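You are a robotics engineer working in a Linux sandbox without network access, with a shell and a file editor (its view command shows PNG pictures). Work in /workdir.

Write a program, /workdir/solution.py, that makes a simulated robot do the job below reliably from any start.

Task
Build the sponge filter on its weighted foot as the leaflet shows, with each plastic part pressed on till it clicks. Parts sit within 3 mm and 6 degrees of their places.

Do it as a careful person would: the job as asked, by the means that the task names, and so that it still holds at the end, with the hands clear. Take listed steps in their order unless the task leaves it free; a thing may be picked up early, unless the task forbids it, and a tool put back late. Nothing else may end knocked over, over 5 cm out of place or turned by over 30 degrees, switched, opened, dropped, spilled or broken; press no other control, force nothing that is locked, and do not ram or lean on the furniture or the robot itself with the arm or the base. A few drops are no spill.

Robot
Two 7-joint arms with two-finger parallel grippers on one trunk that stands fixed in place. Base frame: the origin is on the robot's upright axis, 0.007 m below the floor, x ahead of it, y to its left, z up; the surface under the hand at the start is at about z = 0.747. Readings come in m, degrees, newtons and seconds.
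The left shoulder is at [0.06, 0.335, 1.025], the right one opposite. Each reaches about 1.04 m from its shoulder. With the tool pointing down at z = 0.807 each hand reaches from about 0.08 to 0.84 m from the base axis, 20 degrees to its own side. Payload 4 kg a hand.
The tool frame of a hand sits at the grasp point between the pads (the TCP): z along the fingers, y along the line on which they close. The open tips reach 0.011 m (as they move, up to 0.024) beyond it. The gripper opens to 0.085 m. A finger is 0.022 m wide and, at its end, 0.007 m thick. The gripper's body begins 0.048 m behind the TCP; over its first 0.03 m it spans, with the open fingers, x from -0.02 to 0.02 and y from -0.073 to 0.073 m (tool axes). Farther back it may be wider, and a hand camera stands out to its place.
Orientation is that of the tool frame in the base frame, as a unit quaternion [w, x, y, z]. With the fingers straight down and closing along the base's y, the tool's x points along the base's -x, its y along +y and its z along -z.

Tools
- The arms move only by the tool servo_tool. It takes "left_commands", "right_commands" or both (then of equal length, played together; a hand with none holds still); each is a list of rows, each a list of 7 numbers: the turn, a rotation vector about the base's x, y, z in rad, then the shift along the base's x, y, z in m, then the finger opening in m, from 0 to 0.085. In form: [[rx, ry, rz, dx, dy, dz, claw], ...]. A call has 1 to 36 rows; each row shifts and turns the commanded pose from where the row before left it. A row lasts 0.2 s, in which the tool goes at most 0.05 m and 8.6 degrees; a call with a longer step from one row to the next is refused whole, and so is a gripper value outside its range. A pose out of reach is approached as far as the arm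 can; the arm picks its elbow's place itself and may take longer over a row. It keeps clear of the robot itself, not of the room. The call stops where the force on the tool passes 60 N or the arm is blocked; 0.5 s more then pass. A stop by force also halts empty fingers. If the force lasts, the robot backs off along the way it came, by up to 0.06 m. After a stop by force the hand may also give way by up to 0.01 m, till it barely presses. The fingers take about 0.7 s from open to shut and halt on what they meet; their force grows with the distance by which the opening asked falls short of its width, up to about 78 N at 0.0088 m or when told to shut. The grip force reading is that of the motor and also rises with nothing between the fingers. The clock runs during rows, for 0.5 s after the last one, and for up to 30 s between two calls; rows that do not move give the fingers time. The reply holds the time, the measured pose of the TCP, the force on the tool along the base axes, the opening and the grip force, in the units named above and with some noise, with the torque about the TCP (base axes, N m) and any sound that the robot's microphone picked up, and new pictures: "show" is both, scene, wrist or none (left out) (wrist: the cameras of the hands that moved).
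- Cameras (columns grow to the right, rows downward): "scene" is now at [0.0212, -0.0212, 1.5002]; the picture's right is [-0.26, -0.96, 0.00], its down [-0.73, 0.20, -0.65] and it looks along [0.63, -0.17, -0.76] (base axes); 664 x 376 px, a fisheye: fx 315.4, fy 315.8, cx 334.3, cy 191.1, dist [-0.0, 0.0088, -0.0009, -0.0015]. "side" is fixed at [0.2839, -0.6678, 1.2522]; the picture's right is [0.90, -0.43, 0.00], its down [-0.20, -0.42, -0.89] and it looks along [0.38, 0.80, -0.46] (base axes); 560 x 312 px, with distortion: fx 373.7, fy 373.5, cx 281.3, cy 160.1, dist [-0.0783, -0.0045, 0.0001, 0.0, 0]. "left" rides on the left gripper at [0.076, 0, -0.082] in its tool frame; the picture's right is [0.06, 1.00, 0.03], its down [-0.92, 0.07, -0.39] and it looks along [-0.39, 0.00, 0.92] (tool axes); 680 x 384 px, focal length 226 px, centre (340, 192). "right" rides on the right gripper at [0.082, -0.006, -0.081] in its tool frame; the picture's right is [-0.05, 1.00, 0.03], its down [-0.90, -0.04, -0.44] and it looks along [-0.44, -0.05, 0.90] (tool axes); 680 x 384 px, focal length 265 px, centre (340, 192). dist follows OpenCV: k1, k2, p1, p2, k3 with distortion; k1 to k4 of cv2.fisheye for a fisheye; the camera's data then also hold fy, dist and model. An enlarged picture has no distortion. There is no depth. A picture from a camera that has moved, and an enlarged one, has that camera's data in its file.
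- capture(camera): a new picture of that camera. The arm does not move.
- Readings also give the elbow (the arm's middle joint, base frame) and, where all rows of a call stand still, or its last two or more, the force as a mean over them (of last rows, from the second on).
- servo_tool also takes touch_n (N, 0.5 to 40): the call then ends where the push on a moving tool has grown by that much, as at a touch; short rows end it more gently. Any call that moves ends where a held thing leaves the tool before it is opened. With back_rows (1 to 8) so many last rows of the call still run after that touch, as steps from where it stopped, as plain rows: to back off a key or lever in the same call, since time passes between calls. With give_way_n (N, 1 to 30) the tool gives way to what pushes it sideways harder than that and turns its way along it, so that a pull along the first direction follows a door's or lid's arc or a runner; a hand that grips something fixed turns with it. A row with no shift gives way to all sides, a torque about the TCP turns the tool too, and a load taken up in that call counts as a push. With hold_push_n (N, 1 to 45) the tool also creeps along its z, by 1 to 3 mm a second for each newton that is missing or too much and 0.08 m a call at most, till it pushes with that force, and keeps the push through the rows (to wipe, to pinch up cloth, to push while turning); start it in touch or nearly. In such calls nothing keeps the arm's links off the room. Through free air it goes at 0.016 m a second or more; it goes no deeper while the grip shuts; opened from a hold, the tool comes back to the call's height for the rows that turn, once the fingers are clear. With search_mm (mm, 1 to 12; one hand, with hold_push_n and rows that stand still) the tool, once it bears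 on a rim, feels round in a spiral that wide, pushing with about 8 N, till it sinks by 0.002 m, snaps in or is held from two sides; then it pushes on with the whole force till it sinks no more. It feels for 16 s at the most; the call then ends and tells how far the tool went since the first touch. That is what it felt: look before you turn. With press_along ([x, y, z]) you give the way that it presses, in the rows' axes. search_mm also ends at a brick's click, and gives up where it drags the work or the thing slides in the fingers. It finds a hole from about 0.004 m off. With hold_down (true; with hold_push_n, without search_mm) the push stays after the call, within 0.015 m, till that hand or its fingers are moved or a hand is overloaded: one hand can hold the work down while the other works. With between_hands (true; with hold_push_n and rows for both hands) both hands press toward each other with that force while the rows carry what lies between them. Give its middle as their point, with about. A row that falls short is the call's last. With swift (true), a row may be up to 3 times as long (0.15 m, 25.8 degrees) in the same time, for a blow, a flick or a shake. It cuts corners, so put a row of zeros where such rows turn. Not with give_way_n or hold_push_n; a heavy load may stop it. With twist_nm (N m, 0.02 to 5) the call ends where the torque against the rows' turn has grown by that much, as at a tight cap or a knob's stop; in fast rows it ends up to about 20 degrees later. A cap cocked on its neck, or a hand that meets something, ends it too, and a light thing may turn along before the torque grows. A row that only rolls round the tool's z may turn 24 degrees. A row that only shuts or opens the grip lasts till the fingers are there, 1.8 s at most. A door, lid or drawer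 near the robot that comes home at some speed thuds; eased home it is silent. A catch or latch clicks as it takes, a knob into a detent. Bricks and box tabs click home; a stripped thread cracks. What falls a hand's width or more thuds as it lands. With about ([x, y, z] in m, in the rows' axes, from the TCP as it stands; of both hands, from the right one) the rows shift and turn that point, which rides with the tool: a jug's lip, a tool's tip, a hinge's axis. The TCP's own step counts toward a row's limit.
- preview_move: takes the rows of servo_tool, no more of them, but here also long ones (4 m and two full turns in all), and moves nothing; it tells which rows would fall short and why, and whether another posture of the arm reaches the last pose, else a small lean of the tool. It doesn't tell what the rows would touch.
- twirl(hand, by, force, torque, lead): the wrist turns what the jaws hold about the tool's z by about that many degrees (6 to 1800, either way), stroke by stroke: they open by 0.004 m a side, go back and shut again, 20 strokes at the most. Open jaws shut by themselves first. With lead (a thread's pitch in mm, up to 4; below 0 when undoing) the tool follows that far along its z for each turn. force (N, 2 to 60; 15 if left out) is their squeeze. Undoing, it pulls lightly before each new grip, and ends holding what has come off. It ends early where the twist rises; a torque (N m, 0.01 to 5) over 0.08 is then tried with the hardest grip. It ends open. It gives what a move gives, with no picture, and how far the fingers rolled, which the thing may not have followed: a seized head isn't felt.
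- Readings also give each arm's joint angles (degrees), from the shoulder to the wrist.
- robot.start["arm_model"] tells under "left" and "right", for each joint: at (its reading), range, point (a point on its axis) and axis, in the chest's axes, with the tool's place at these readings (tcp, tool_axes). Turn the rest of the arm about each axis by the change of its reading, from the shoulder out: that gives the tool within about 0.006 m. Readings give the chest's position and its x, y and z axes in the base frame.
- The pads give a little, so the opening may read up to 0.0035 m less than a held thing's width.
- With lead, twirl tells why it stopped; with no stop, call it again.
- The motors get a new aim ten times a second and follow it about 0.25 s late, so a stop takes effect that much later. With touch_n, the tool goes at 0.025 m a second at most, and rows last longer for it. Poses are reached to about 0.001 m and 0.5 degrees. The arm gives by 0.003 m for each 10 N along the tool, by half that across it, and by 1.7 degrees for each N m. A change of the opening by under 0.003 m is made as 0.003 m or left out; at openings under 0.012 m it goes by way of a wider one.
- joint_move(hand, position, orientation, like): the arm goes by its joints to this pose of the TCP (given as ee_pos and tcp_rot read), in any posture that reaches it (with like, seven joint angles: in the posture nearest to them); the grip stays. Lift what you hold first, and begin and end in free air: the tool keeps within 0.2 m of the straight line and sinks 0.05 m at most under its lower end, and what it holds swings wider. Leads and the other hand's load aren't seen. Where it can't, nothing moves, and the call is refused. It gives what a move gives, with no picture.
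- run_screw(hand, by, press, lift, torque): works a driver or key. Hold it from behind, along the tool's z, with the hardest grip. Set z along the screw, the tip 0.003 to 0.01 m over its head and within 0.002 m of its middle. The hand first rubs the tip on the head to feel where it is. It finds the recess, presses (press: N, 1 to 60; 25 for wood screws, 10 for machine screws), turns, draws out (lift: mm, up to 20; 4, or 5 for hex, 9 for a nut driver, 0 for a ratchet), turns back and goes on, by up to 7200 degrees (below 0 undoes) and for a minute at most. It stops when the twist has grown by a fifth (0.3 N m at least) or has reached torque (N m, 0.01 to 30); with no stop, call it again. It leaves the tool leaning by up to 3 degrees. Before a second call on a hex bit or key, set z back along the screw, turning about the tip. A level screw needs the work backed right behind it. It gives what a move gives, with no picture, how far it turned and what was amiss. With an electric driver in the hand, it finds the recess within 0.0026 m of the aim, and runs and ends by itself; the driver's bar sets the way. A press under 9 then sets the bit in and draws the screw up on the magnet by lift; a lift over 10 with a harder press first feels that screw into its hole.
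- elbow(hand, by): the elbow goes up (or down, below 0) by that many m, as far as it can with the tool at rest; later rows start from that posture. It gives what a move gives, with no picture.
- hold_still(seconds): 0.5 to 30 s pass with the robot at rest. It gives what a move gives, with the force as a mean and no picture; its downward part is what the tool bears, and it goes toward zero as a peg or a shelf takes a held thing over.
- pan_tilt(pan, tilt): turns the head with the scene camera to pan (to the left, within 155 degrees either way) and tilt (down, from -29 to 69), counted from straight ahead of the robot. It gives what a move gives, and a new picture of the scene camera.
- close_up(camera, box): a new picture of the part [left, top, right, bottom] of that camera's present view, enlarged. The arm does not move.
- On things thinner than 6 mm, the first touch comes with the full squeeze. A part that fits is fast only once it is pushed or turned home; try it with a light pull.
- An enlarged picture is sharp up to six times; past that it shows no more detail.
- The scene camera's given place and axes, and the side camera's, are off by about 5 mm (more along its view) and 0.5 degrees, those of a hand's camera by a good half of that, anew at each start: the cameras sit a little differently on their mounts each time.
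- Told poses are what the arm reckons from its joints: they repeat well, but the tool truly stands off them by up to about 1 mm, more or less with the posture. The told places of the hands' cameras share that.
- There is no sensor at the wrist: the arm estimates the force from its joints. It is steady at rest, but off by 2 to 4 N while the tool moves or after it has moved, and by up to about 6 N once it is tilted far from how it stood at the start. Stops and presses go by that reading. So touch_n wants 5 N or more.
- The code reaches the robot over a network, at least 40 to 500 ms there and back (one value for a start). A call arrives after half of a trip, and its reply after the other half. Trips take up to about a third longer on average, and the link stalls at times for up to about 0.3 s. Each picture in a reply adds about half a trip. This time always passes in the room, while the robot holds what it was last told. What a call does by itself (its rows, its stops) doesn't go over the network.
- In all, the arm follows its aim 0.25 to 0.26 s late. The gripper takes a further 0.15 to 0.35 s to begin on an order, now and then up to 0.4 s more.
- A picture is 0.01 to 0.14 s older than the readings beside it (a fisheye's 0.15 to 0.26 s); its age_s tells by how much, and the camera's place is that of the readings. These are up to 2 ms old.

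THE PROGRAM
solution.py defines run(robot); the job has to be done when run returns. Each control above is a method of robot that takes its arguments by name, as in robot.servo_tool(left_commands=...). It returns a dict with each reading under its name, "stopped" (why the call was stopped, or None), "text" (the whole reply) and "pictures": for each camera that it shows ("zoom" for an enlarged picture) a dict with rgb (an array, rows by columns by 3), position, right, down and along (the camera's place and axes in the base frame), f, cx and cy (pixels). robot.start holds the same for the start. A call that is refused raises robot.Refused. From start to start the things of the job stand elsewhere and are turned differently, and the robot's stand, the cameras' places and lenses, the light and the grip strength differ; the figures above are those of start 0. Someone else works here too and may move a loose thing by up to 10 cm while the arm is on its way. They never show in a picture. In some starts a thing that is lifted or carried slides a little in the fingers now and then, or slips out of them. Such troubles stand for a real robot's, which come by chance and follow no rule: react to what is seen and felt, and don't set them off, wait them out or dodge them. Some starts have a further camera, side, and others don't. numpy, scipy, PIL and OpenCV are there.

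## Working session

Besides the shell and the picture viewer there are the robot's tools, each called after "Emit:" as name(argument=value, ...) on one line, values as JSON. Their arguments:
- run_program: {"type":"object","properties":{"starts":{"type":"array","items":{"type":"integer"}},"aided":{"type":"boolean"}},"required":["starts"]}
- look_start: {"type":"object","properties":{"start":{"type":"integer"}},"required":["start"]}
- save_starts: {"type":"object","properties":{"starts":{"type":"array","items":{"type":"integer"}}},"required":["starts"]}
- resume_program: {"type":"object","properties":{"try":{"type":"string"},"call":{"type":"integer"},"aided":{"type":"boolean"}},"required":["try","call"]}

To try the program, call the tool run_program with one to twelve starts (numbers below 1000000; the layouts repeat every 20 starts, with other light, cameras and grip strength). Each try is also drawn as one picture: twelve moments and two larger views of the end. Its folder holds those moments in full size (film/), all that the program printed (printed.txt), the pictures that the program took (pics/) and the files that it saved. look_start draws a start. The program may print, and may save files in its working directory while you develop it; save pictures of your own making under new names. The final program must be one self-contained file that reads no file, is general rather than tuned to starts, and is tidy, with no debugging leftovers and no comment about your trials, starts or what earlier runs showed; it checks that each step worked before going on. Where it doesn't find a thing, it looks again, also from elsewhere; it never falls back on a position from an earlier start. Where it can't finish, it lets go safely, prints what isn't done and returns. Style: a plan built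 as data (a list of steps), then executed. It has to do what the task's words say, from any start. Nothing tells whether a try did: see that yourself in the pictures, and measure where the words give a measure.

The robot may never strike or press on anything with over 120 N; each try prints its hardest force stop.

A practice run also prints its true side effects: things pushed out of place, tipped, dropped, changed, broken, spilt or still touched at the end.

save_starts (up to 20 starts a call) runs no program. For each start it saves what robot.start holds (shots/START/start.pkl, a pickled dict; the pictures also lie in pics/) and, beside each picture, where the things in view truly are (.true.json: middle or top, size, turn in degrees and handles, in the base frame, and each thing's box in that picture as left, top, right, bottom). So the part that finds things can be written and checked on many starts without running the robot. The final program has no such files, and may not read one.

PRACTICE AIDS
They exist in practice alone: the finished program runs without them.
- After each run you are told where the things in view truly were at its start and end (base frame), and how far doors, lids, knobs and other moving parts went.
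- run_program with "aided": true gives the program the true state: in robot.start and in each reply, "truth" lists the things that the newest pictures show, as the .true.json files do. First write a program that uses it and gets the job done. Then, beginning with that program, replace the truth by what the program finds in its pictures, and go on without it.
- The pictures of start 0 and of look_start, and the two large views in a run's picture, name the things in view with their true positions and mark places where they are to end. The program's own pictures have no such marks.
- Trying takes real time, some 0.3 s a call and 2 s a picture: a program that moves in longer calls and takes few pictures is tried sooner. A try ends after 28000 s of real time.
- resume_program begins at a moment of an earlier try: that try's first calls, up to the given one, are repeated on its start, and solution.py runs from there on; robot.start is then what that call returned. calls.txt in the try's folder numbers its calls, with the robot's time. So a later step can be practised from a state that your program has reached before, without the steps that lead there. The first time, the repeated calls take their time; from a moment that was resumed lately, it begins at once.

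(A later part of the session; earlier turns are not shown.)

View /workdir/v/a.png

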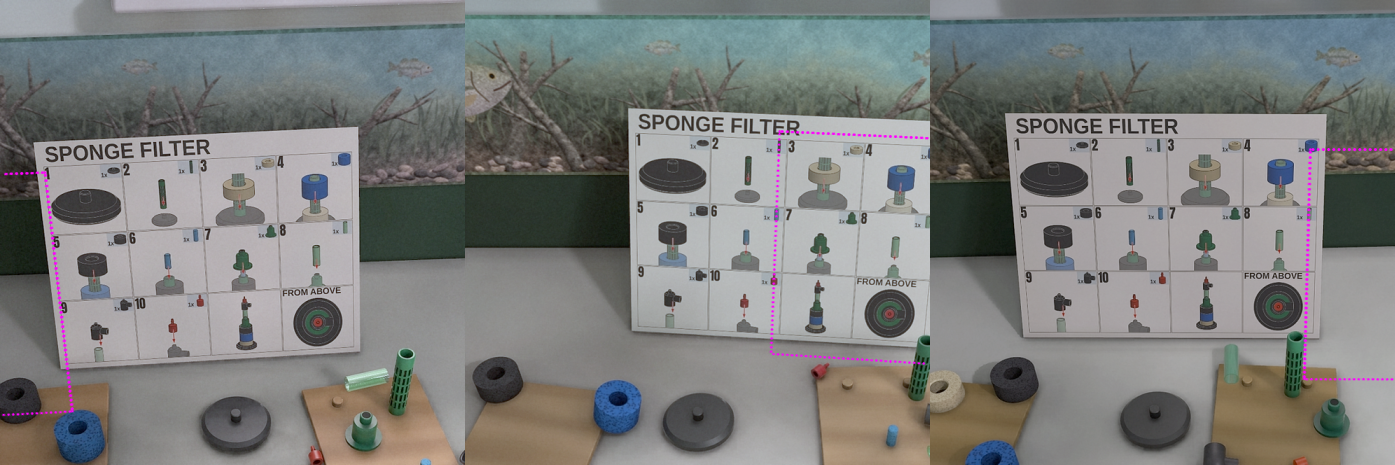

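```bash
cd /workdir; ls dev dev/src; wc dev/src/*; cat dev/src/10_geometry.py
```

```text
dev:
base.py
col.pkl
data.py
dv.py
e1.py
e2.py
e3.py
fix.pkl
mont.py
pads.py
poses.pkl
shapes.py
src
src_old
truth.py
truth.txt
tune.py

dev/src:
10_geometry.py
20_vision.py
30_things.py
40_finding.py
  205  1076  8182 dev/src/10_geometry.py
  260  1473 12240 dev/src/20_vision.py
  124   762  5602 dev/src/30_things.py
  203  1276 10719 dev/src/40_finding.py
  792  4587 36743 total
import copy
import itertools
from dataclasses import dataclass, field, replace
from functools import cache, cached_property
from operator import attrgetter, itemgetter

import cv2
import numpy as np
from scipy.linalg import block_diag
from scipy.spatial.distance import cdist
from scipy.spatial.transform import Rotation

MM = 0.001
X, Y, Z = np.eye(3)
first = itemgetter(0)


# ---------------------------------------------------------------- geometry

def unit(v):
    v = np.asarray(v, float)
    return v / np.maximum(np.linalg.norm(v, axis=-1, keepdims=True), 1e-12)


def turn(axis, degrees):
    return cv2.Rodrigues(np.radians(degrees) * np.asarray(axis, float))[0]


def rotation_vector(R):
    return Rotation.from_matrix(R).as_rotvec()


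def pointing(heading, tilt, roll=0):
    """The turn of a tool that points this far up from straight down; unrolled, it has its camera on top."""
    return turn(Z, heading) @ turn(Y, -tilt) @ turn(X, 180) @ turn(Z, roll)


def angle_between(a, b):
    return np.degrees(np.arccos(np.clip(unit(a) @ unit(b), -1, 1)))


def heading_of(v):
    return np.degrees(np.arctan2(v[1], v[0]))


def level_part(v):
    return v * (1, 1, 0)


def grid(*axes):
    return np.stack(np.meshgrid(*axes, indexing="ij"), -1).reshape(-1, len(axes))


def spaced(a, b, step):
    """Values or points from a to b, both included, at most step apart."""
    return np.linspace(a, b, int(np.ceil(np.linalg.norm(np.subtract(b, a)) / step)) + 1)


def thinned(items, count):
    return items[np.linspace(0, len(items) - 1, min(count, len(items))).astype(int)]


def circle(radius, z, count):
    a = np.arange(count) * 2 * np.pi / count
    return np.c_[radius * np.cos(a), radius * np.sin(a), np.full(count, z)]


class Pose:
    """A rigid motion; pose @ other chains poses or moves points."""

    def __init__(self, R=None, p=(0, 0, 0)):
        self.R = np.eye(3) if R is None else np.asarray(R, float)
        self.p = np.asarray(p, float)
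        self.x, self.y, self.z = self.R.T

    def __matmul__(self, other):
        if isinstance(other, Pose):
            return Pose(self.R @ other.R, self.R @ other.p + self.p)
        return np.asarray(other) @ self.R.T + self.p

    @property
    def inverse(self):
        return Pose(self.R.T, -self.R.T @ self.p)

    def shifted(self, by):
        return Pose(self.R, self.p + by)

    def turned(self, R, about):
        return Pose(R @ self.R, R @ (self.p - about) + about)

    def way_to(self, other):
        """The rotation vector and the shift that lead to the other pose."""
        return np.r_[rotation_vector(other.R @ self.R.T), other.p - self.p]


class Round:
    """A solid of revolution. Its outline runs upward as (radius, height) in mm; marks are circles on its faces."""

    def __init__(self, outline, marks=(), pose=Pose()):
        self.outline = np.array(outline) * MM
        self.circles = np.array([*outline, *marks]) * MM
        self.bands = [(a, b) for a, b in zip(self.outline, self.outline[1:]) if b[1] > a[1]]
        self.pose = pose
        self.hulls = [pose @ np.vstack([circle(*a, 24), circle(*b, 24)]) for a, b in self.bands]

    def skin(self, step):
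        closed = [(0, self.outline[0, 1]), *self.outline, (0, self.outline[-1, 1])]
        rings = np.vstack([spaced(a, b, step)[1:] for a, b in zip(closed, closed[1:])])
        return self.pose @ np.vstack([circle(r, z, int(2 * np.pi * r / step) + 1) for r, z in rings])

    def edges(self, eye, step):
        """Points and tangents of its circles and of its contour as seen from the eye."""
        eye = self.pose.inverse @ eye
        points = [circle(r, z, int(2 * np.pi * r / step) + 3) for r, z in self.circles]
        tangents = [np.c_[-p[:, 1], p[:, 0], 0 * p[:, 2]] for p in points]
        for (r0, z0), (r1, z1) in self.bands:
            cosine = (r0 + (eye[2] - z0) * (r1 - r0) / (z1 - z0)) / max(np.hypot(*eye[:2]), 1e-9)
            for side in (-1, 1) if abs(cosine) < 1 else ():
                a = np.arctan2(eye[1], eye[0]) + side * np.arccos(cosine)
                out = np.array([np.cos(a), np.sin(a), 0])
                line = spaced(out * r0 + Z * z0, out * r1 + Z * z1, step)
                points.append((line[1:] + line[:-1]) / 2)
                tangents.append(line[1:] - line[:-1])
        return self.pose @ np.vstack(points), unit(np.vstack(tangents)) @ self.pose.R.T

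    def hides(self, eye, points):
        back = self.pose.inverse
        eye, points = back @ eye, back @ points
        (r0, z0), (r1, z1) = np.transpose(self.bands, (1, 2, 0))[..., None]
        (x, y, z), (dx, dy, dz) = points.T, unit(eye - points).T + 1e-9
        enter, leave = np.sort([(z0 - z) / dz, (z1 - z) / dz], 0).clip(0.4 * MM, np.linalg.norm(eye - points, axis=1))
        probes = np.array([enter, leave, np.clip(-(x * dx + y * dy) / (dx * dx + dy * dy), enter, leave)])
        radius = r0 + (r1 - r0) * (z + probes * dz - z0) / (z1 - z0)
        return ((np.hypot(x + probes * dx, y + probes * dy) < radius - 0.02 * MM) & (enter < leave)).any((0, 1))


class Block:
    """A box between two corners in mm. Lines, if given, are the edges by which it is known in a picture."""

    def __init__(self, low, high, lines=None, pose=Pose()):
        self.low, self.high = np.minimum(low, high) * MM, np.maximum(low, high) * MM
        self.pose = pose
        corners = grid(*zip(self.low, self.high))
        self.hulls = [pose @ corners]
        self.lines = (np.array(lines) * MM if lines else
                      [(a, b) for a, b in itertools.combinations(corners, 2) if (a != b).sum() == 1])

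    def skin(self, step):
        points = grid(*(spaced(a, b, step) for a, b in zip(self.low, self.high)))
        return self.pose @ points[(np.isclose(points, self.low) | np.isclose(points, self.high)).any(1)]

    def edges(self, eye, step):
        lines = [spaced(a, b, step) for a, b in self.lines]
        points = np.vstack([(line[1:] + line[:-1]) / 2 for line in lines])
        return self.pose @ points, unit(np.vstack([np.diff(line, axis=0) for line in lines])) @ self.pose.R.T

    def hides(self, eye, points):
        back = self.pose.inverse
        eye, points = back @ eye, back @ points
        way = eye - points + 1e-12
        a, b = (self.low + 0.02 * MM - points) / way, (self.high - 0.02 * MM - points) / way
        return np.maximum(np.minimum(a, b).max(1), 0) < np.minimum(np.maximum(a, b).min(1), 1)


class Shape:
    """A rigid thing made of rounds and blocks."""

    def __init__(self, *pieces, grain=2.5 * MM):
        self.pieces, self.grain = pieces, grain
        self.hulls = [hull for piece in pieces for hull in piece.hulls]
        self.corners = np.vstack(self.hulls)
        self.radius, self.height = self.corners[:, 1:].max(0)
        self.middle = Z * (self.height + self.corners[:, 2].min()) / 2
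        self.reach = np.linalg.norm(self.corners - self.middle, axis=1).max()

    @cached_property
    def skin(self):
        return np.vstack([piece.skin(self.grain) for piece in self.pieces])

    def hides(self, pose, eye, points):
        back = pose.inverse
        return np.any([piece.hides(back @ eye, back @ points) for piece in self.pieces], 0)

    def edges(self, pose, eye, step):
        """Points and tangents of the edges that the eye can see."""
        found = [piece.edges(pose.inverse @ eye, step) for piece in self.pieces]
        points, tangents = pose @ np.vstack([f[0] for f in found]), np.vstack([f[1] for f in found]) @ pose.R.T
        seen = ~self.hides(pose, eye, points)
        return points[seen], tangents[seen]

    def joined(self, other, pose):
        """This shape together with another one at that pose."""
        added = [copy.copy(piece) for piece in other.pieces]
        for piece in added:
            piece.pose, piece.hulls = pose @ piece.pose, [pose @ hull for hull in piece.hulls]
        return Shape(*self.pieces, *added)

    def centred(self, R, middle):
        return Pose(R, middle - R @ self.middle)

    def rest_height(self, R):
        """How high its middle is over a level surface on which it rests, turned by R."""
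        return -((self.corners - self.middle) @ R[2]).min()
```

```bash
cd /workdir; cat dev/src/20_vision.py
```

```text
# ---------------------------------------------------------------- pictures and model fitting

EDGE_CONTRAST = 0.035


@dataclass
class Picture:
    """A picture in which the table is about (1, 1, 1).

    Screens are (shape, pose) of what may be in the way; doubt is how far off the camera's place may be.
    """

    image: np.ndarray
    camera: Pose
    f: float
    centre: np.ndarray
    screens: tuple = ()
    doubt: float = 0.01 * MM
    fisheye: list = None

    @property
    def size(self):
        return np.array(self.image.shape[1::-1])

    def behind(self, *screens):
        return replace(self, screens=(*self.screens, *screens))

    def project(self, points):
        q = (points - self.camera.p) @ self.camera.R
        flat = q[..., :2] / np.maximum(q[..., 2:], 0.005)
        if self.fisheye is not None:
            angle = np.arctan(np.linalg.norm(flat, axis=-1, keepdims=True))
            flat = unit(flat) * angle * np.polyval([*self.fisheye[::-1], 1], angle ** 2)
        return self.f * flat + self.centre

    def ray(self, pixels):
        q = (np.asarray(pixels) - self.centre) / self.f
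        return q @ self.camera.R[:, :2].T + self.camera.z

    def on_level(self, pixels, z):
        ray = self.ray(pixels)
        return self.camera.p + ray * (z - self.camera.p[2]) / ray[..., 2:]

    def scale(self, point):
        """Pixels to a metre at this point."""
        return self.f / ((point - self.camera.p) @ self.camera.z)

    def shows(self, points):
        pixels = self.project(points)
        seen = ((pixels > 3) & (pixels < self.size - 4)).all(1)
        for shape, pose in self.screens:
            seen &= ~shape.hides(pose, self.camera.p, points)
        return seen

    def sample(self, pixels):
        u, v = np.atleast_2d(*np.moveaxis(pixels.astype(np.float32), -1, 0))
        colours = cv2.remap(self.image, u, v, cv2.INTER_LINEAR, borderMode=cv2.BORDER_REPLICATE)
        return colours.reshape(pixels.shape[:-1] + self.image.shape[2:])

    def window(self, point, half, pixel):
        """The square of this half width round a point, resampled to this pixel size (both in m)."""
        shrink = pixel * self.scale(point)
        count = int(2 * half / pixel) | 1
        corner = self.project(point) - shrink * (count // 2)
        image = cv2.GaussianBlur(self.image, (0, 0), 0.4 * shrink) if shrink > 1.3 else self.image
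        image = cv2.warpAffine(image, np.c_[shrink * np.eye(2), corner], (count, count),
                               flags=cv2.INTER_LINEAR | cv2.WARP_INVERSE_MAP, borderMode=cv2.BORDER_REPLICATE)
        return replace(self, image=image, f=self.f / shrink, centre=(self.centre - corner) / shrink)

    def silhouette(self, shape, pose):
        mask = np.zeros(self.image.shape[:2], np.uint8)
        for hull in shape.hulls:
            pixels = np.round(np.clip(self.project(pose @ hull), -2e4, 2e4) * 16).astype(np.int32)
            cv2.fillConvexPoly(mask, cv2.convexHull(pixels), 1, shift=4)
        return mask

    def outline(self, shape, pose, step):
        """The points of the shape's visible edges, their pixels and the edges' normals in the picture."""
        points, tangents = shape.edges(pose, self.camera.p, step)
        seen = self.shows(points)
        points, tangents = points[seen], tangents[seen]
        pixels = self.project(points)
        along = unit(self.project(points + 0.1 * MM * tangents) - pixels)
        return points, pixels, np.c_[-along[:, 1], along[:, 0]]

    def surface(self, shape, pose):
        """Pixels spread over what can be seen of the shape."""
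        points = pose @ thinned(shape.skin, 701)
        return self.project(points[self.behind((shape, pose)).shows(points)])

    def nearest_edges(self, pixels, normals, span):
        """For each pixel, the offset along its normal to the likeliest edge within the span, and how sure that is."""
        offsets = np.arange(-np.ceil(span) - 2, np.ceil(span) + 2.1, 0.5)
        line = pixels[:, None] + offsets[:, None] * normals[:, None]
        along = np.c_[normals[:, 1], -normals[:, 0]][:, None]
        colours = np.mean([self.sample(line + k * along) for k in (-2, -1, 0, 1, 2)], 0)
        slope = np.linalg.norm(colours[:, 3:] - colours[:, :-3], axis=2)
        contrast = (slope / (np.linalg.norm(colours[:, 3:] + colours[:, :-3], axis=2) / 2 + 0.3))[:, 1:-1]
        before, here, after = slope[:, :-2], slope[:, 1:-1], slope[:, 2:]
        place = (offsets[1:-4] + 0.75) + 0.25 * (after - before) / np.maximum(2 * here - before - after, 1e-6)
        sure = contrast ** 2 / (contrast ** 2 + EDGE_CONTRAST ** 2) * (here >= before) * (here > after)
        place = np.where(sure > 0, place, 0)
        best = np.arange(len(pixels)), (sure * contrast ** 0.3 * np.exp(-(place / span) ** 2)).argmax(1)
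        return place[best], sure[best]


@dataclass
class Fit:
    """A shape at a pose that may be off by shift (m) along and by swing (degrees) about these axes.

    Once it is refined, support is the share of its edges that the pictures show.
    """

    shape: Shape
    pose: Pose
    shift: object = 0.02
    swing: object = 30
    axes: np.ndarray = field(default_factory=lambda: np.eye(3))
    support: float = 0.0

    @property
    def middle(self):
        return self.pose @ self.shape.middle

    @property
    def firmness(self):
        frame = np.kron(np.eye(2), self.axes)
        return frame / np.r_[np.radians(self.swing) * np.ones(3), self.shift * np.ones(3)] ** 2 @ frame.T


def refine(guesses, pictures, span=2 * MM):
    """Fit the guesses to the edges in the pictures, which may each slide by about their doubt."""
    fits = [replace(guess) for guess in guesses]
    prior = block_diag(*(fit.firmness for fit in fits), *(np.eye(3) / picture.doubt ** 2 for picture in pictures))
    state = np.zeros(len(prior))
    for share in (1, 1, 0.7, 0.5, 0.35, 0.25, 0, 0, 0):
        normal, right = prior.copy(), -prior @ state
        for i, fit in enumerate(fits):
            met = [[0.0] * 3]
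            for k, picture in enumerate(pictures):
                columns = np.r_[6 * i + np.arange(6), 6 * len(fits) + 3 * k + np.arange(3)]
                slide = state[columns[6:]]
                others = [(other.shape, other.pose.shifted(slide)) for other in fits if other is not fit]
                scale = picture.scale(fit.middle)
                points, pixels, normals = picture.behind(*others).outline(fit.shape, fit.pose.shifted(slide), 5 / scale)
                if len(points) < 8:
                    continue
                reach = max(share * span * scale, 2.5)
                offsets, sure = picture.nearest_edges(pixels, normals, reach)
                lean = ((pixels - picture.centre) * normals).sum(1) / picture.f
                pull = (np.c_[normals, -lean] @ picture.camera.R.T) * picture.scale(points)[:, None]
                rows = np.c_[np.cross(points - fit.middle, pull), pull, pull]
                weights = sure / (1 + (2.5 * offsets / reach) ** 2) ** 2 / reach ** 2
                normal[np.ix_(columns, columns)] += rows.T @ (rows * weights[:, None])
                right[columns] += rows.T @ (offsets * weights)
                met.append(sure * np.exp(-(offsets / max(1.2, 0.25 * MM * scale)) ** 2))
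            fit.support = np.concatenate(met).mean()
        change = np.linalg.solve(normal, right)
        state += change
        for fit, (swing, shift) in zip(fits, change[:6 * len(fits)].reshape(-1, 2, 3)):
            fit.pose = fit.pose.turned(cv2.Rodrigues(swing)[0], fit.middle).shifted(shift)
    return fits


def blurred(image, sigma):
    return cv2.GaussianBlur(np.float32(image), (0, 0), sigma)


def grown(mask, pixels):
    return cv2.dilate(mask, cv2.getStructuringElement(cv2.MORPH_ELLIPSE, (2 * pixels + 1,) * 2))


def depth_in(mask):
    """How far each pixel lies inside the mask."""
    return cv2.distanceTransform(np.uint8(mask), cv2.DIST_L2, 5)


def edge_maps(image):
    """For each of eight directions of the normal, how much each pixel looks like such an edge."""
    image = blurred(image, 0.6)
    gx, gy = cv2.Sobel(image, -1, 1, 0, scale=1 / 8), cv2.Sobel(image, -1, 0, 1, scale=1 / 8)
    xx, xy, yy = (gx * gx).sum(2), (gx * gy).sum(2), (gy * gy).sum(2)
    power = xx + yy + 1e-9
    sure = power / (power + (EDGE_CONTRAST * (np.linalg.norm(image, axis=2) + 0.3)) ** 2)
    angles = np.arange(8) * np.pi / 8
    return [blurred(sure * ((c * c * xx + 2 * c * s * xy + s * s * yy) / power) ** 4, 0.7)
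            for c, s in zip(np.cos(angles), np.sin(angles))]


class Matcher:
    """Scores a shape in one picture for small offsets of its middle, by edges and by colour."""

    def __init__(self, shape, picture, middle, offsets, colour, pixel):
        self.shape, self.whole, self.middle, self.colour, self.pixel = shape, picture, middle, colour, pixel
        shifts = (picture.project(middle + offsets) - picture.project(middle)) / (pixel * picture.scale(middle))
        shifts = shifts.clip(-70, 70)
        self.slack = int(np.abs(shifts).max()) + 1
        self.shifts = tuple(np.round(shifts).astype(int).T[::-1] + self.slack)
        stretch = np.linalg.norm(picture.ray(picture.project(middle)))
        self.view = picture.window(middle, 1.3 * stretch * shape.reach + (self.slack + 7) * pixel, pixel)
        maps = edge_maps(self.view.image) + ([np.float32(colour(self.view.image))] if colour else [])
        self.maps = np.lib.stride_tricks.sliding_window_view(np.array(maps), (2 * self.slack + 1,) * 2, (1, 2))

    def mean(self, channels, pixels):
        u, v = np.clip(np.round(pixels).astype(int) - self.slack, 0, self.maps.shape[1] - 1).T
        return self.maps[channels, v, u].sum(0) / (len(pixels) + 3)

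    def colour_in(self, mask):
        pixels = thinned(np.argwhere(mask)[:, ::-1], 97)
        points = self.view.camera.p + self.view.ray(pixels) * self.view.f / self.view.scale(self.middle)
        return self.mean(8, pixels[self.whole.shows(points)])

    def scores(self, R):
        pose = self.shape.centred(R, self.middle)
        points, _, normals = self.whole.outline(self.shape, pose, 2.5 * self.pixel)
        channels = np.round(np.arctan2(normals[:, 1], normals[:, 0]) * 8 / np.pi).astype(int) % 8
        score = self.mean(channels, self.view.project(points))
        if self.colour:
            mask = self.view.silhouette(self.shape, pose)
            score = score + 0.6 * (self.colour_in(mask) - self.colour_in(grown(mask, 4) - grown(mask, 1)))
        return grown(score, round(self.whole.doubt / self.pixel))[self.shifts]


def search(shape, pictures, middle, turns, offsets, colour=None, pixel=None):
    """Try the shape in each of the turns with its middle at each of the offsets: (score, pose), the best first."""
    matchers = [Matcher(shape, picture, middle, offsets, colour, pixel or shape.reach / 28) for picture in pictures]
    hits = []
    for R in turns:
        scores = np.mean([matcher.scores(R) for matcher in matchers], 0)
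        hits.append((scores.max(), shape.centred(R, middle + offsets[scores == scores.max()].mean(0))))
    return sorted(hits, key=first, reverse=True)


def offsets_within(extents, step):
    return grid(*(spaced(-extent, extent, step) for extent in extents))


def tones(image):
    """Lightness, redness and blueness of each pixel, as logarithms; all three are 0 for the table."""
    r, g, b = np.moveaxis(np.log((image + 0.05) / 1.05), -1, 0)
    return np.stack([(r + g + b) / 3, r - g, b - g], -1)


def colour_within(lightness, redness, blueness):
    """A function that tells, from 0 to 1, how well pixels keep within these ranges of tones."""
    low, high = np.float32([lightness, redness, blueness]).T

    def likeness(image):
        seen = tones(image)
        beyond = np.maximum(low - seen, seen - high).clip(0) / np.float32([0.2, 0.06, 0.06])
        return np.exp(-(beyond ** 2).sum(-1))

    return likeness


def commonest_colour(colours):
    """The colour round which most of these colours lie."""
    spread = tones(colours / np.median(colours)) / (0.25, 0.05, 0.05)
    near = np.linalg.norm(thinned(spread, 150)[:, None] - spread, axis=2) < 1.5
    return np.median(colours[near[near.sum(1).argmax()]], 0) + 1e-3
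```

```bash
cd /workdir; cat dev/src/30_things.py dev/src/40_finding.py
```

```text
# ---------------------------------------------------------------- the things of the job and the plan

@dataclass
class Pinch:
    """A hold for the pads: across this width, anywhere from low to high on the frame's z (all in mm)."""

    width: float
    low: float
    high: float
    azimuths: range = range(0, 360, 15)
    frame: Pose = Pose()


def by_the_ends(length):
    return Pinch(length, -4, 4, range(0, 360, 180), Pose(np.c_[-Y, Z, -X], Z * length * MM / 2))


@dataclass(eq=False)
class Thing:
    """Rests are the (tilt, spin) in which it can lie on a level; leans are those that an edge or a fall may add.

    Squeeze is by how much the opening asked falls short of its width when it is carried.
    """

    name: str
    shape: Shape
    colour: object
    rests: tuple
    leans: tuple = ()
    pinches: tuple = ()
    squeeze: float = 5 * MM
    round: bool = True
    reversible: bool = False
    soft: bool = False

    def turns(self, tilt, spin, step=12):
        if self.round:
            step /= max(np.sin(np.radians(tilt)), 1e-3)
        circuit = 180 if self.reversible and tilt % 90 == 0 else 360
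        return [turn(Z, yaw) @ turn(Y, tilt) @ turn(Z, spin) for yaw in np.arange(0, circuit, step)]

    @property
    def end_for_end(self):
        return Pose().turned(turn(X, 180), self.shape.middle)


def ring(name, height, colour, **traits):
    shape = Shape(Round([(28.5, 0), (28.5, height)], [(13, 0), (13, height)]))
    return Thing(name, shape, colour, (UPRIGHT, LYING), ((15, 0),), (Pinch(57, 1, height - 1), by_the_ends(height)),
                 reversible=True, **traits)


UPRIGHT, LYING, UPSIDE_DOWN = (0, 0), (90, 0), (180, 0)
DARK = colour_within((-3, -0.7), (-0.14, 0.14), (-0.1, 0.22))
GREEN = colour_within((-2, -0.2), (-1.3, -0.25), (-0.9, -0.1))

FOOT = Thing("weighted foot", Shape(Round([(42, 0), (45, 3), (45, 11), (40, 16), (7, 16), (7, 27), (6, 28)])),
             colour_within((-3, -0.35), (-0.14, 0.1), (-0.02, 0.22)), (UPRIGHT,))
CORE = Thing("slotted core", Shape(Round([(10.8, 0), (10.8, 99.2), (10, 100)], [(8, 0), (8, 100)])),
             GREEN, (UPRIGHT, LYING), pinches=(Pinch(21.6, 45, 98),))
CERAMIC = ring("ceramic ring", 20, colour_within((-0.3, 0.6), (0.02, 0.13), (-0.26, -0.09)), squeeze=3 * MM)
COARSE = ring("coarse sponge", 36, colour_within((-2, 0), (-1.5, -0.4), (0.5, 1.2)), squeeze=2.3 * MM, soft=True)
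FINE = ring("fine sponge", 28, DARK, squeeze=2.3 * MM, soft=True)
STONE = Thing("air stone", Shape(Round([(5, 0), (6, 1), (6, 29), (5, 30)])),
              colour_within((-1.2, 0.4), (-0.7, -0.28), (0.16, 0.44)), (UPRIGHT, LYING), ((72, 0),),
              (Pinch(12, 8, 29), by_the_ends(30)), reversible=True)
CAP = Thing("sponge cap",
            Shape(Round([(23, 0), (23, 4), (15, 4), (15, 29), (12, 32), (7.5, 32), (7.5, 41), (6.5, 42)], [(5.5, 42)])),
            GREEN, (UPRIGHT, (108, 0)), ((15, 0), (88, 0), (128, 0), UPSIDE_DOWN), (Pinch(30, 6, 29),),
            squeeze=4 * MM, soft=True)
TUBE = Thing("lift tube", Shape(Round([(10, 0), (10, 56)], [(8.5, 0), (8.5, 56)])),
             colour_within((-0.8, 0.4), (-0.55, -0.17), (-0.4, -0.06)), (LYING, UPRIGHT), ((76, 0),),
             (Pinch(20, 8, 54), by_the_ends(56)), squeeze=3 * MM, reversible=True)
SPOUT = Thing("outlet spout",
              Shape(Round([(13.5, 0), (13.5, 29.4), (11, 32), (4, 32), (4, 39), (3, 40)], [(11.5, 0)]),
                    Round([(7.75, 5), (7.75, 28.1)], [(5.75, 28.1)], Pose(turn(Y, 90), 20 * MM * Z))),
              DARK, ((90, 79), (90, -79), UPRIGHT),
              ((110, 80), (110, -80), (130, 75), (130, -75), (70, 80), (70, -80), (90, 180), (40, 0), (150, 0)),
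              (Pinch(41.6, 14, 26, range(90, 360, 180), Pose(p=7.3 * MM * X)), Pinch(27, 1, 28), by_the_ends(40)),
              round=False)
INLET = Thing("air inlet", Shape(Round([(8, 0), (8, 13), (4, 15), (2.2, 15), (2.2, 20), (2.8, 20), (1.9, 26)], [(5.2, 0)])),
              colour_within((-2, 0.3), (0.55, 2), (-0.5, 0.3)), (LYING, UPRIGHT), ((70, 0), (115, 0)),
              (Pinch(16, 1, 13), by_the_ends(26)))
RINGS = CERAMIC, COARSE, FINE
PARTS = FOOT, COARSE, FINE, CERAMIC, CORE, CAP, SPOUT, TUBE, STONE, INLET

BOARD_HEIGHT = 9 * MM
BOARDS = tuple(Thing("board", Shape(Block((-80, -105, 0), (80, 105, 9)), grain=3 * MM),
                     colour_within((-1, -0.15), (0.13, 0.33), (-0.55, -0.1)), (UPRIGHT,), round=False, reversible=True)
               for _ in range(2))
PEGS = Shape(*(Round([(6.5, 9), (6.5, 17)], pose=Pose(p=(x, 0.073, 0))) for x in (-0.04, 0.04)))

LEAFLET = Shape(Block((-210, 0, 0), (210, 3, 300)), grain=5 * MM)
LEAFLET_LEAN = 28
LEAFLET_COLUMNS = np.arange(-2, 3) * 100.3 * MM
LEAFLET_ROWS = (269 - np.arange(4) * 87.3) * MM
RING_PANELS = 3, 4, 5


@dataclass
class Step:
    """A part goes on from above: its lower end meets the filter at the mouth and is home at the seat.

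    Both are heights over the foot's underside.
    """

    part: Thing
    mouth: float
    seat: float
    clicks: bool


def build_plan(rings):
    """The leaflet's steps, with the rings in this order."""
    ring_seats = 16 * MM + np.cumsum([0] + [part.shape.height for part in rings])
    return [
        Step(CORE, 28 * MM, 16 * MM, clicks=True),
        *(Step(part, 116 * MM, seat, clicks=False) for part, seat in zip(rings, ring_seats)),
        Step(STONE, 116 * MM, 98 * MM, clicks=False),
        Step(CAP, 128 * MM, 101 * MM, clicks=True),
        Step(TUBE, 143 * MM, 133 * MM, clicks=True),
        Step(SPOUT, 189 * MM, 177 * MM, clicks=True),
        Step(INLET, 217 * MM, 209 * MM, clicks=True),
    ]
# ---------------------------------------------------------------- finding the things in pictures

WORK_AREA = (0.25, 1.1), (-0.85, 0.8)


@dataclass
class Sighting:
    """Where a thing seems to be from one eye, with the share of its picture that agrees."""

    score: float
    pose: Pose
    eye: np.ndarray

    def middle_when(self, thing, R, level):
        """The point of the line of sight at which the thing's middle is if it rests turned by R."""
        ray = self.pose @ thing.shape.middle - self.eye
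        under = 0 if thing is FOOT or thing in BOARDS else BOARD_HEIGHT / 2
        return self.eye + ray * (level + under + thing.shape.rest_height(R) - self.eye[2]) / ray[2]


def peaks(response, least, share, radius, count):
    """The middles of the highest hills of a response, each cut off at this share of its height."""
    found = []
    while len(found) < count and response.max() > least:
        _, height, _, top = cv2.minMaxLoc(response)
        near = cv2.circle(np.zeros(response.shape, np.uint8), top, int(radius), 1, -1)
        hills = cv2.connectedComponents(near * (response > share * height))[1]
        hill = hills == hills[top[::-1]]
        response[grown(np.uint8(hill), 3) > 0] = 0
        found.append(np.argwhere(hill).mean(0)[::-1])
    return found


class TableMap:
    """Close-ups from one place, joined to a picture of the table's plane at 1 mm a pixel and evened out in light."""

    def __init__(self, pictures, level):
        (near, far), (right, left) = WORK_AREA
        eye = pictures[0].camera.p
        chart = Picture(np.zeros((round((far - near) / MM), round((left - right) / MM), 3), np.float32),
                        Pose(np.c_[-Y, -X, -Z], eye), (eye[2] - level) / MM, np.array([left - eye[1], far - eye[0]]) / MM)
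        self.chart, self.level = chart, level
        self.points = chart.on_level(np.dstack(np.meshgrid(*map(np.arange, chart.size))), level)
        total = np.full((*self.points.shape[:2], 1), 1e-6, np.float32)
        for picture in pictures:
            pixels = np.float32(picture.project(self.points))
            weight = replace(picture, image=depth_in(np.pad(np.ones(picture.size[::-1] - 2), 1)).clip(0, 40))
            weight = weight.sample(pixels)[..., None]
            chart.image += picture.sample(pixels) * weight
            total += weight
        chart.image /= total
        self.open = total[..., 0] >= 1
        for screen in pictures[0].screens:
            self.cover(*screen)
        self.even_out()
        chart.image[total[..., 0] < 1] = 1

    def even_out(self):
        small = cv2.resize(self.chart.image * self.open[..., None], None, fx=0.125, fy=0.125, interpolation=cv2.INTER_AREA)
        light = np.ones_like(small)
        for sigma in (20, 12, 8):
            bare = (np.linalg.norm(tones(small / light) / (0.35, 0.09, 0.09), axis=2, keepdims=True) < 1).repeat(3, 2)
            light = (blurred(small * bare, sigma) + 0.01 * light) / (blurred(bare, sigma) + 0.01)
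        self.chart.image /= cv2.resize(light, tuple(self.chart.size))

    def cover(self, shape, pose):
        self.open &= grown(self.chart.silhouette(shape, pose), 5) == 0

    def claim(self, thing, pose):
        """Take the pixels of this thing out of the search for others."""
        inside = grown(self.chart.silhouette(thing.shape, pose), 3) > 0
        self.open[inside] &= thing.colour(self.chart.image[inside]) < 0.2

    def colour_spots(self, thing):
        """Pixels round which the thing's colour gathers in about its size."""
        likeness = thing.colour(blurred(self.chart.image, 1)[::2, ::2]) * self.open[::2, ::2]
        size = thing.shape.radius / (2 * MM)
        return peaks(blurred(likeness, 0.7 * size) - blurred(likeness, 2 * size), 0.06, 0.35, thing.shape.reach / MM, 4)

    def circle_spots(self, thing):
        """Pixels round which edges form a circle as wide as the thing."""
        maps = edge_maps(blurred(self.chart.image, 1)[::2, ::2])
        rim = np.round(circle(thing.shape.radius / (2 * MM), 0, 16)).astype(int)
        response = np.mean([np.roll(grown(maps[k % 8], 1), (-v, -u), (0, 1)) for k, (u, v, _) in enumerate(rim)], 0)
        return peaks(blurred(response, 0.7) * (depth_in(self.open) > 10)[::2, ::2], 0.3, 0.7, thing.shape.radius / MM, 2)

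    def sightings(self, thing):
        """The thing tried in all its rests at its likely spots; the best come first."""
        spots = self.colour_spots(thing) + (self.circle_spots(thing) if thing in (FOOT, *RINGS) else [])
        score = attrgetter("score")
        return sorted((max((self.sighting(thing, rest, 2 * spot) for rest in thing.rests), key=score) for spot in spots),
                      key=score, reverse=True)

    def sighting(self, thing, rest, pixel):
        shape, eye, turns = thing.shape, self.chart.camera.p, thing.turns(*rest, 3 if thing in BOARDS else 12)
        rough = Sighting(0, shape.centred(turns[0], self.chart.on_level(pixel, self.level)), eye)
        step, slack = max(shape.reach / 40, 0.8 * MM), min(0.5 * shape.reach, 0.04)
        score, pose = search(shape, [self.chart], rough.middle_when(thing, turns[0], self.level), turns,
                             offsets_within((slack, slack, 0), step), thing.colour, step)[0]
        return Sighting(score * (1 if rest[0] == thing.rests[0][0] else 0.9), pose, eye)

    def bare_points(self):
        """Points of the table with nothing round them."""
        bare = np.linalg.norm(tones(blurred(self.chart.image, 2)) / (0.5, 0.1, 0.1), axis=2) < 1
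        return self.points[::20, ::20][depth_in(np.pad((bare & self.open)[:-1], ((0, 1), (0, 0))))[::20, ::20] > 25]

    def clutter(self):
        """Points that cover all else of some size on the table, each thing taken for a heap."""
        odd = np.linalg.norm(tones(blurred(self.chart.image, 2)) / (1.1, 0.25, 0.25), axis=2) > 1
        heaps = grown(np.uint8(depth_in(odd & self.open) > 12), 12)
        heights = np.minimum(15 + 1.5 * depth_in(heaps), 110) * MM
        return (self.points + heights[..., None] * Z)[::6, ::6][heaps[::6, ::6] > 0]


def colour_share(thing, pose, pictures):
    shares = [thing.colour(picture.sample(pixels)) for picture in pictures
              if len(pixels := picture.surface(thing.shape, pose))]
    return np.concatenate([[0.0], *shares]).mean()


def merit(thing, fit, pictures):
    """How well edges and colour bear a fit out, from 0 to 1."""
    return fit.support * (0.7 + 0.3 * colour_share(thing, fit.pose, pictures))


SURE = 0.4


def best_fit(thing, hits, pictures, **doubts):
    """Refine the best few hits of a search: the merit and the pose of the best one."""
    span = max(2.5 * MM, thing.shape.reach / 20)
    fits = [refine([Fit(thing.shape, pose, **doubts)], pictures, span)[0]
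            for _, pose in sorted(hits, key=first, reverse=True)[:5]]
    return max(((merit(thing, fit, pictures), fit.pose) for fit in fits), key=first)


def measured_pose(thing, sighting, pictures, level):
    """The thing's pose in pictures from two places, or None if it isn't about where it was sighted."""
    slack = (0.035, 0.035, 0.02) if thing is FOOT else (0.016, 0.016, 0.012)
    offsets = offsets_within(slack, max(thing.shape.reach / 28, 0.8 * MM))
    hits, best = [], (0, None)
    for rests in (thing.rests, thing.leans):
        if rests and best[0] < 0.65:
            for turns in (thing.turns(*rest, 3 if thing in BOARDS else 12) for rest in rests):
                middle = sighting.middle_when(thing, turns[0], level)
                hits += search(thing.shape, pictures, middle, turns, offsets, thing.colour)[:2]
            best = best_fit(thing, hits, pictures)
    if best[0] < SURE:
        return None
    return core_right_way_up(best[1], pictures) if thing is CORE else best[1]


def core_right_way_up(pose, pictures):
    """The core's slots come nearer to its lower end than to its upper one."""
    def slots_near_lower_end(pose):
        points = pose @ np.vstack([circle(10.8 * MM, z * MM, 90) for z in (14, 16, 18)])
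        return sum(np.abs(np.diff(picture.sample(picture.project(points))[:, 1]))
                   @ picture.behind((CORE.shape, pose)).shows(points)[1:] for picture in pictures)

    if pose.z[2] > 0.9:
        return pose
    return max(pose, pose @ CORE.end_for_end, key=slots_near_lower_end)


def find_pegs(board, pictures):
    """The poses of the pairs of pegs that stand on the board."""
    ends = [board @ Pose(turn(Z, angle)) for angle in (0, 180)]
    fits = [refine([Fit(PEGS, end, 2 * MM, 0.5)], pictures)[0] for end in ends]
    return [fit.pose for fit in fits if fit.support > 0.25]


def find_leaflet(picture, level, ahead):
    """The score and pose of the leaflet, known by the lines between its panels, on the table beyond that point."""
    light = blurred(tones(picture.image)[..., 0], 0.7)
    lines = [(np.minimum(np.roll(light, 2, axis), np.roll(light, -2, axis)) - light).clip(-0.08, 0.08) for axis in (0, 1)]
    lines = [replace(picture, image=np.pad(blurred(line, 0.8)[4:-4, 4:-4], 4)) for line in lines]
    step = 2 * MM
    across = np.arange(-0.45, 0.45, step)
    probes = [grid(across, [0], heights).reshape(len(across), -1, 3)
              for heights in (LEAFLET_ROWS, np.linspace(0.02, 0.25, 12))]
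    columns = np.round(LEAFLET_COLUMNS / step)
    span = np.arange(columns[0], columns[-1] + 1)
    combs = np.ones(len(span)) / len(span), np.isin(span, columns) / len(columns)
    hits = []
    for yaw, depth in itertools.product(np.arange(-125, -54, 1.0), np.arange(0, 0.36, 0.003)):
        pose = Pose(turn(Z, yaw) @ turn(X, -LEAFLET_LEAN), (ahead[0] + depth, ahead[1], level))
        scores = sum(np.convolve(line.sample(picture.project(pose @ points)).mean(1), comb, "same")
                     for line, points, comb in zip(lines, probes, combs))
        hits.append((scores.max(), pose.shifted(pose.x * across[scores.argmax()])))
    return max(hits, key=first)


def read_ring_order(picture, leaflet):
    """The rings in the order of the panels that bring them in, each drawn in the middle of its panel."""
    middles = grid((LEAFLET_ROWS[1:] + LEAFLET_ROWS[:-1]) / 2, [0], (LEAFLET_COLUMNS[1:] + LEAFLET_COLUMNS[:-1]) / 2)[:, ::-1]
    drawn = {CERAMIC: (-0.5, 0.1, -0.2), COARSE: (-1.1, -0.8, 0.6), FINE: (-1.4, 0, 0)}

    def tone(panel, aside):
        patch = middles[panel - 1] + aside * X + offsets_within((0.01, 0, 0.006), 2 * MM)
        return np.median(tones(picture.sample(picture.project(leaflet @ patch))), 0)

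    seen = np.array([tone(panel, 0) - tone(panel, -0.036) for panel in RING_PANELS])
    return min(itertools.permutations(RINGS), key=lambda order: ((seen - [drawn[part] for part in order]) ** 2).sum())
```

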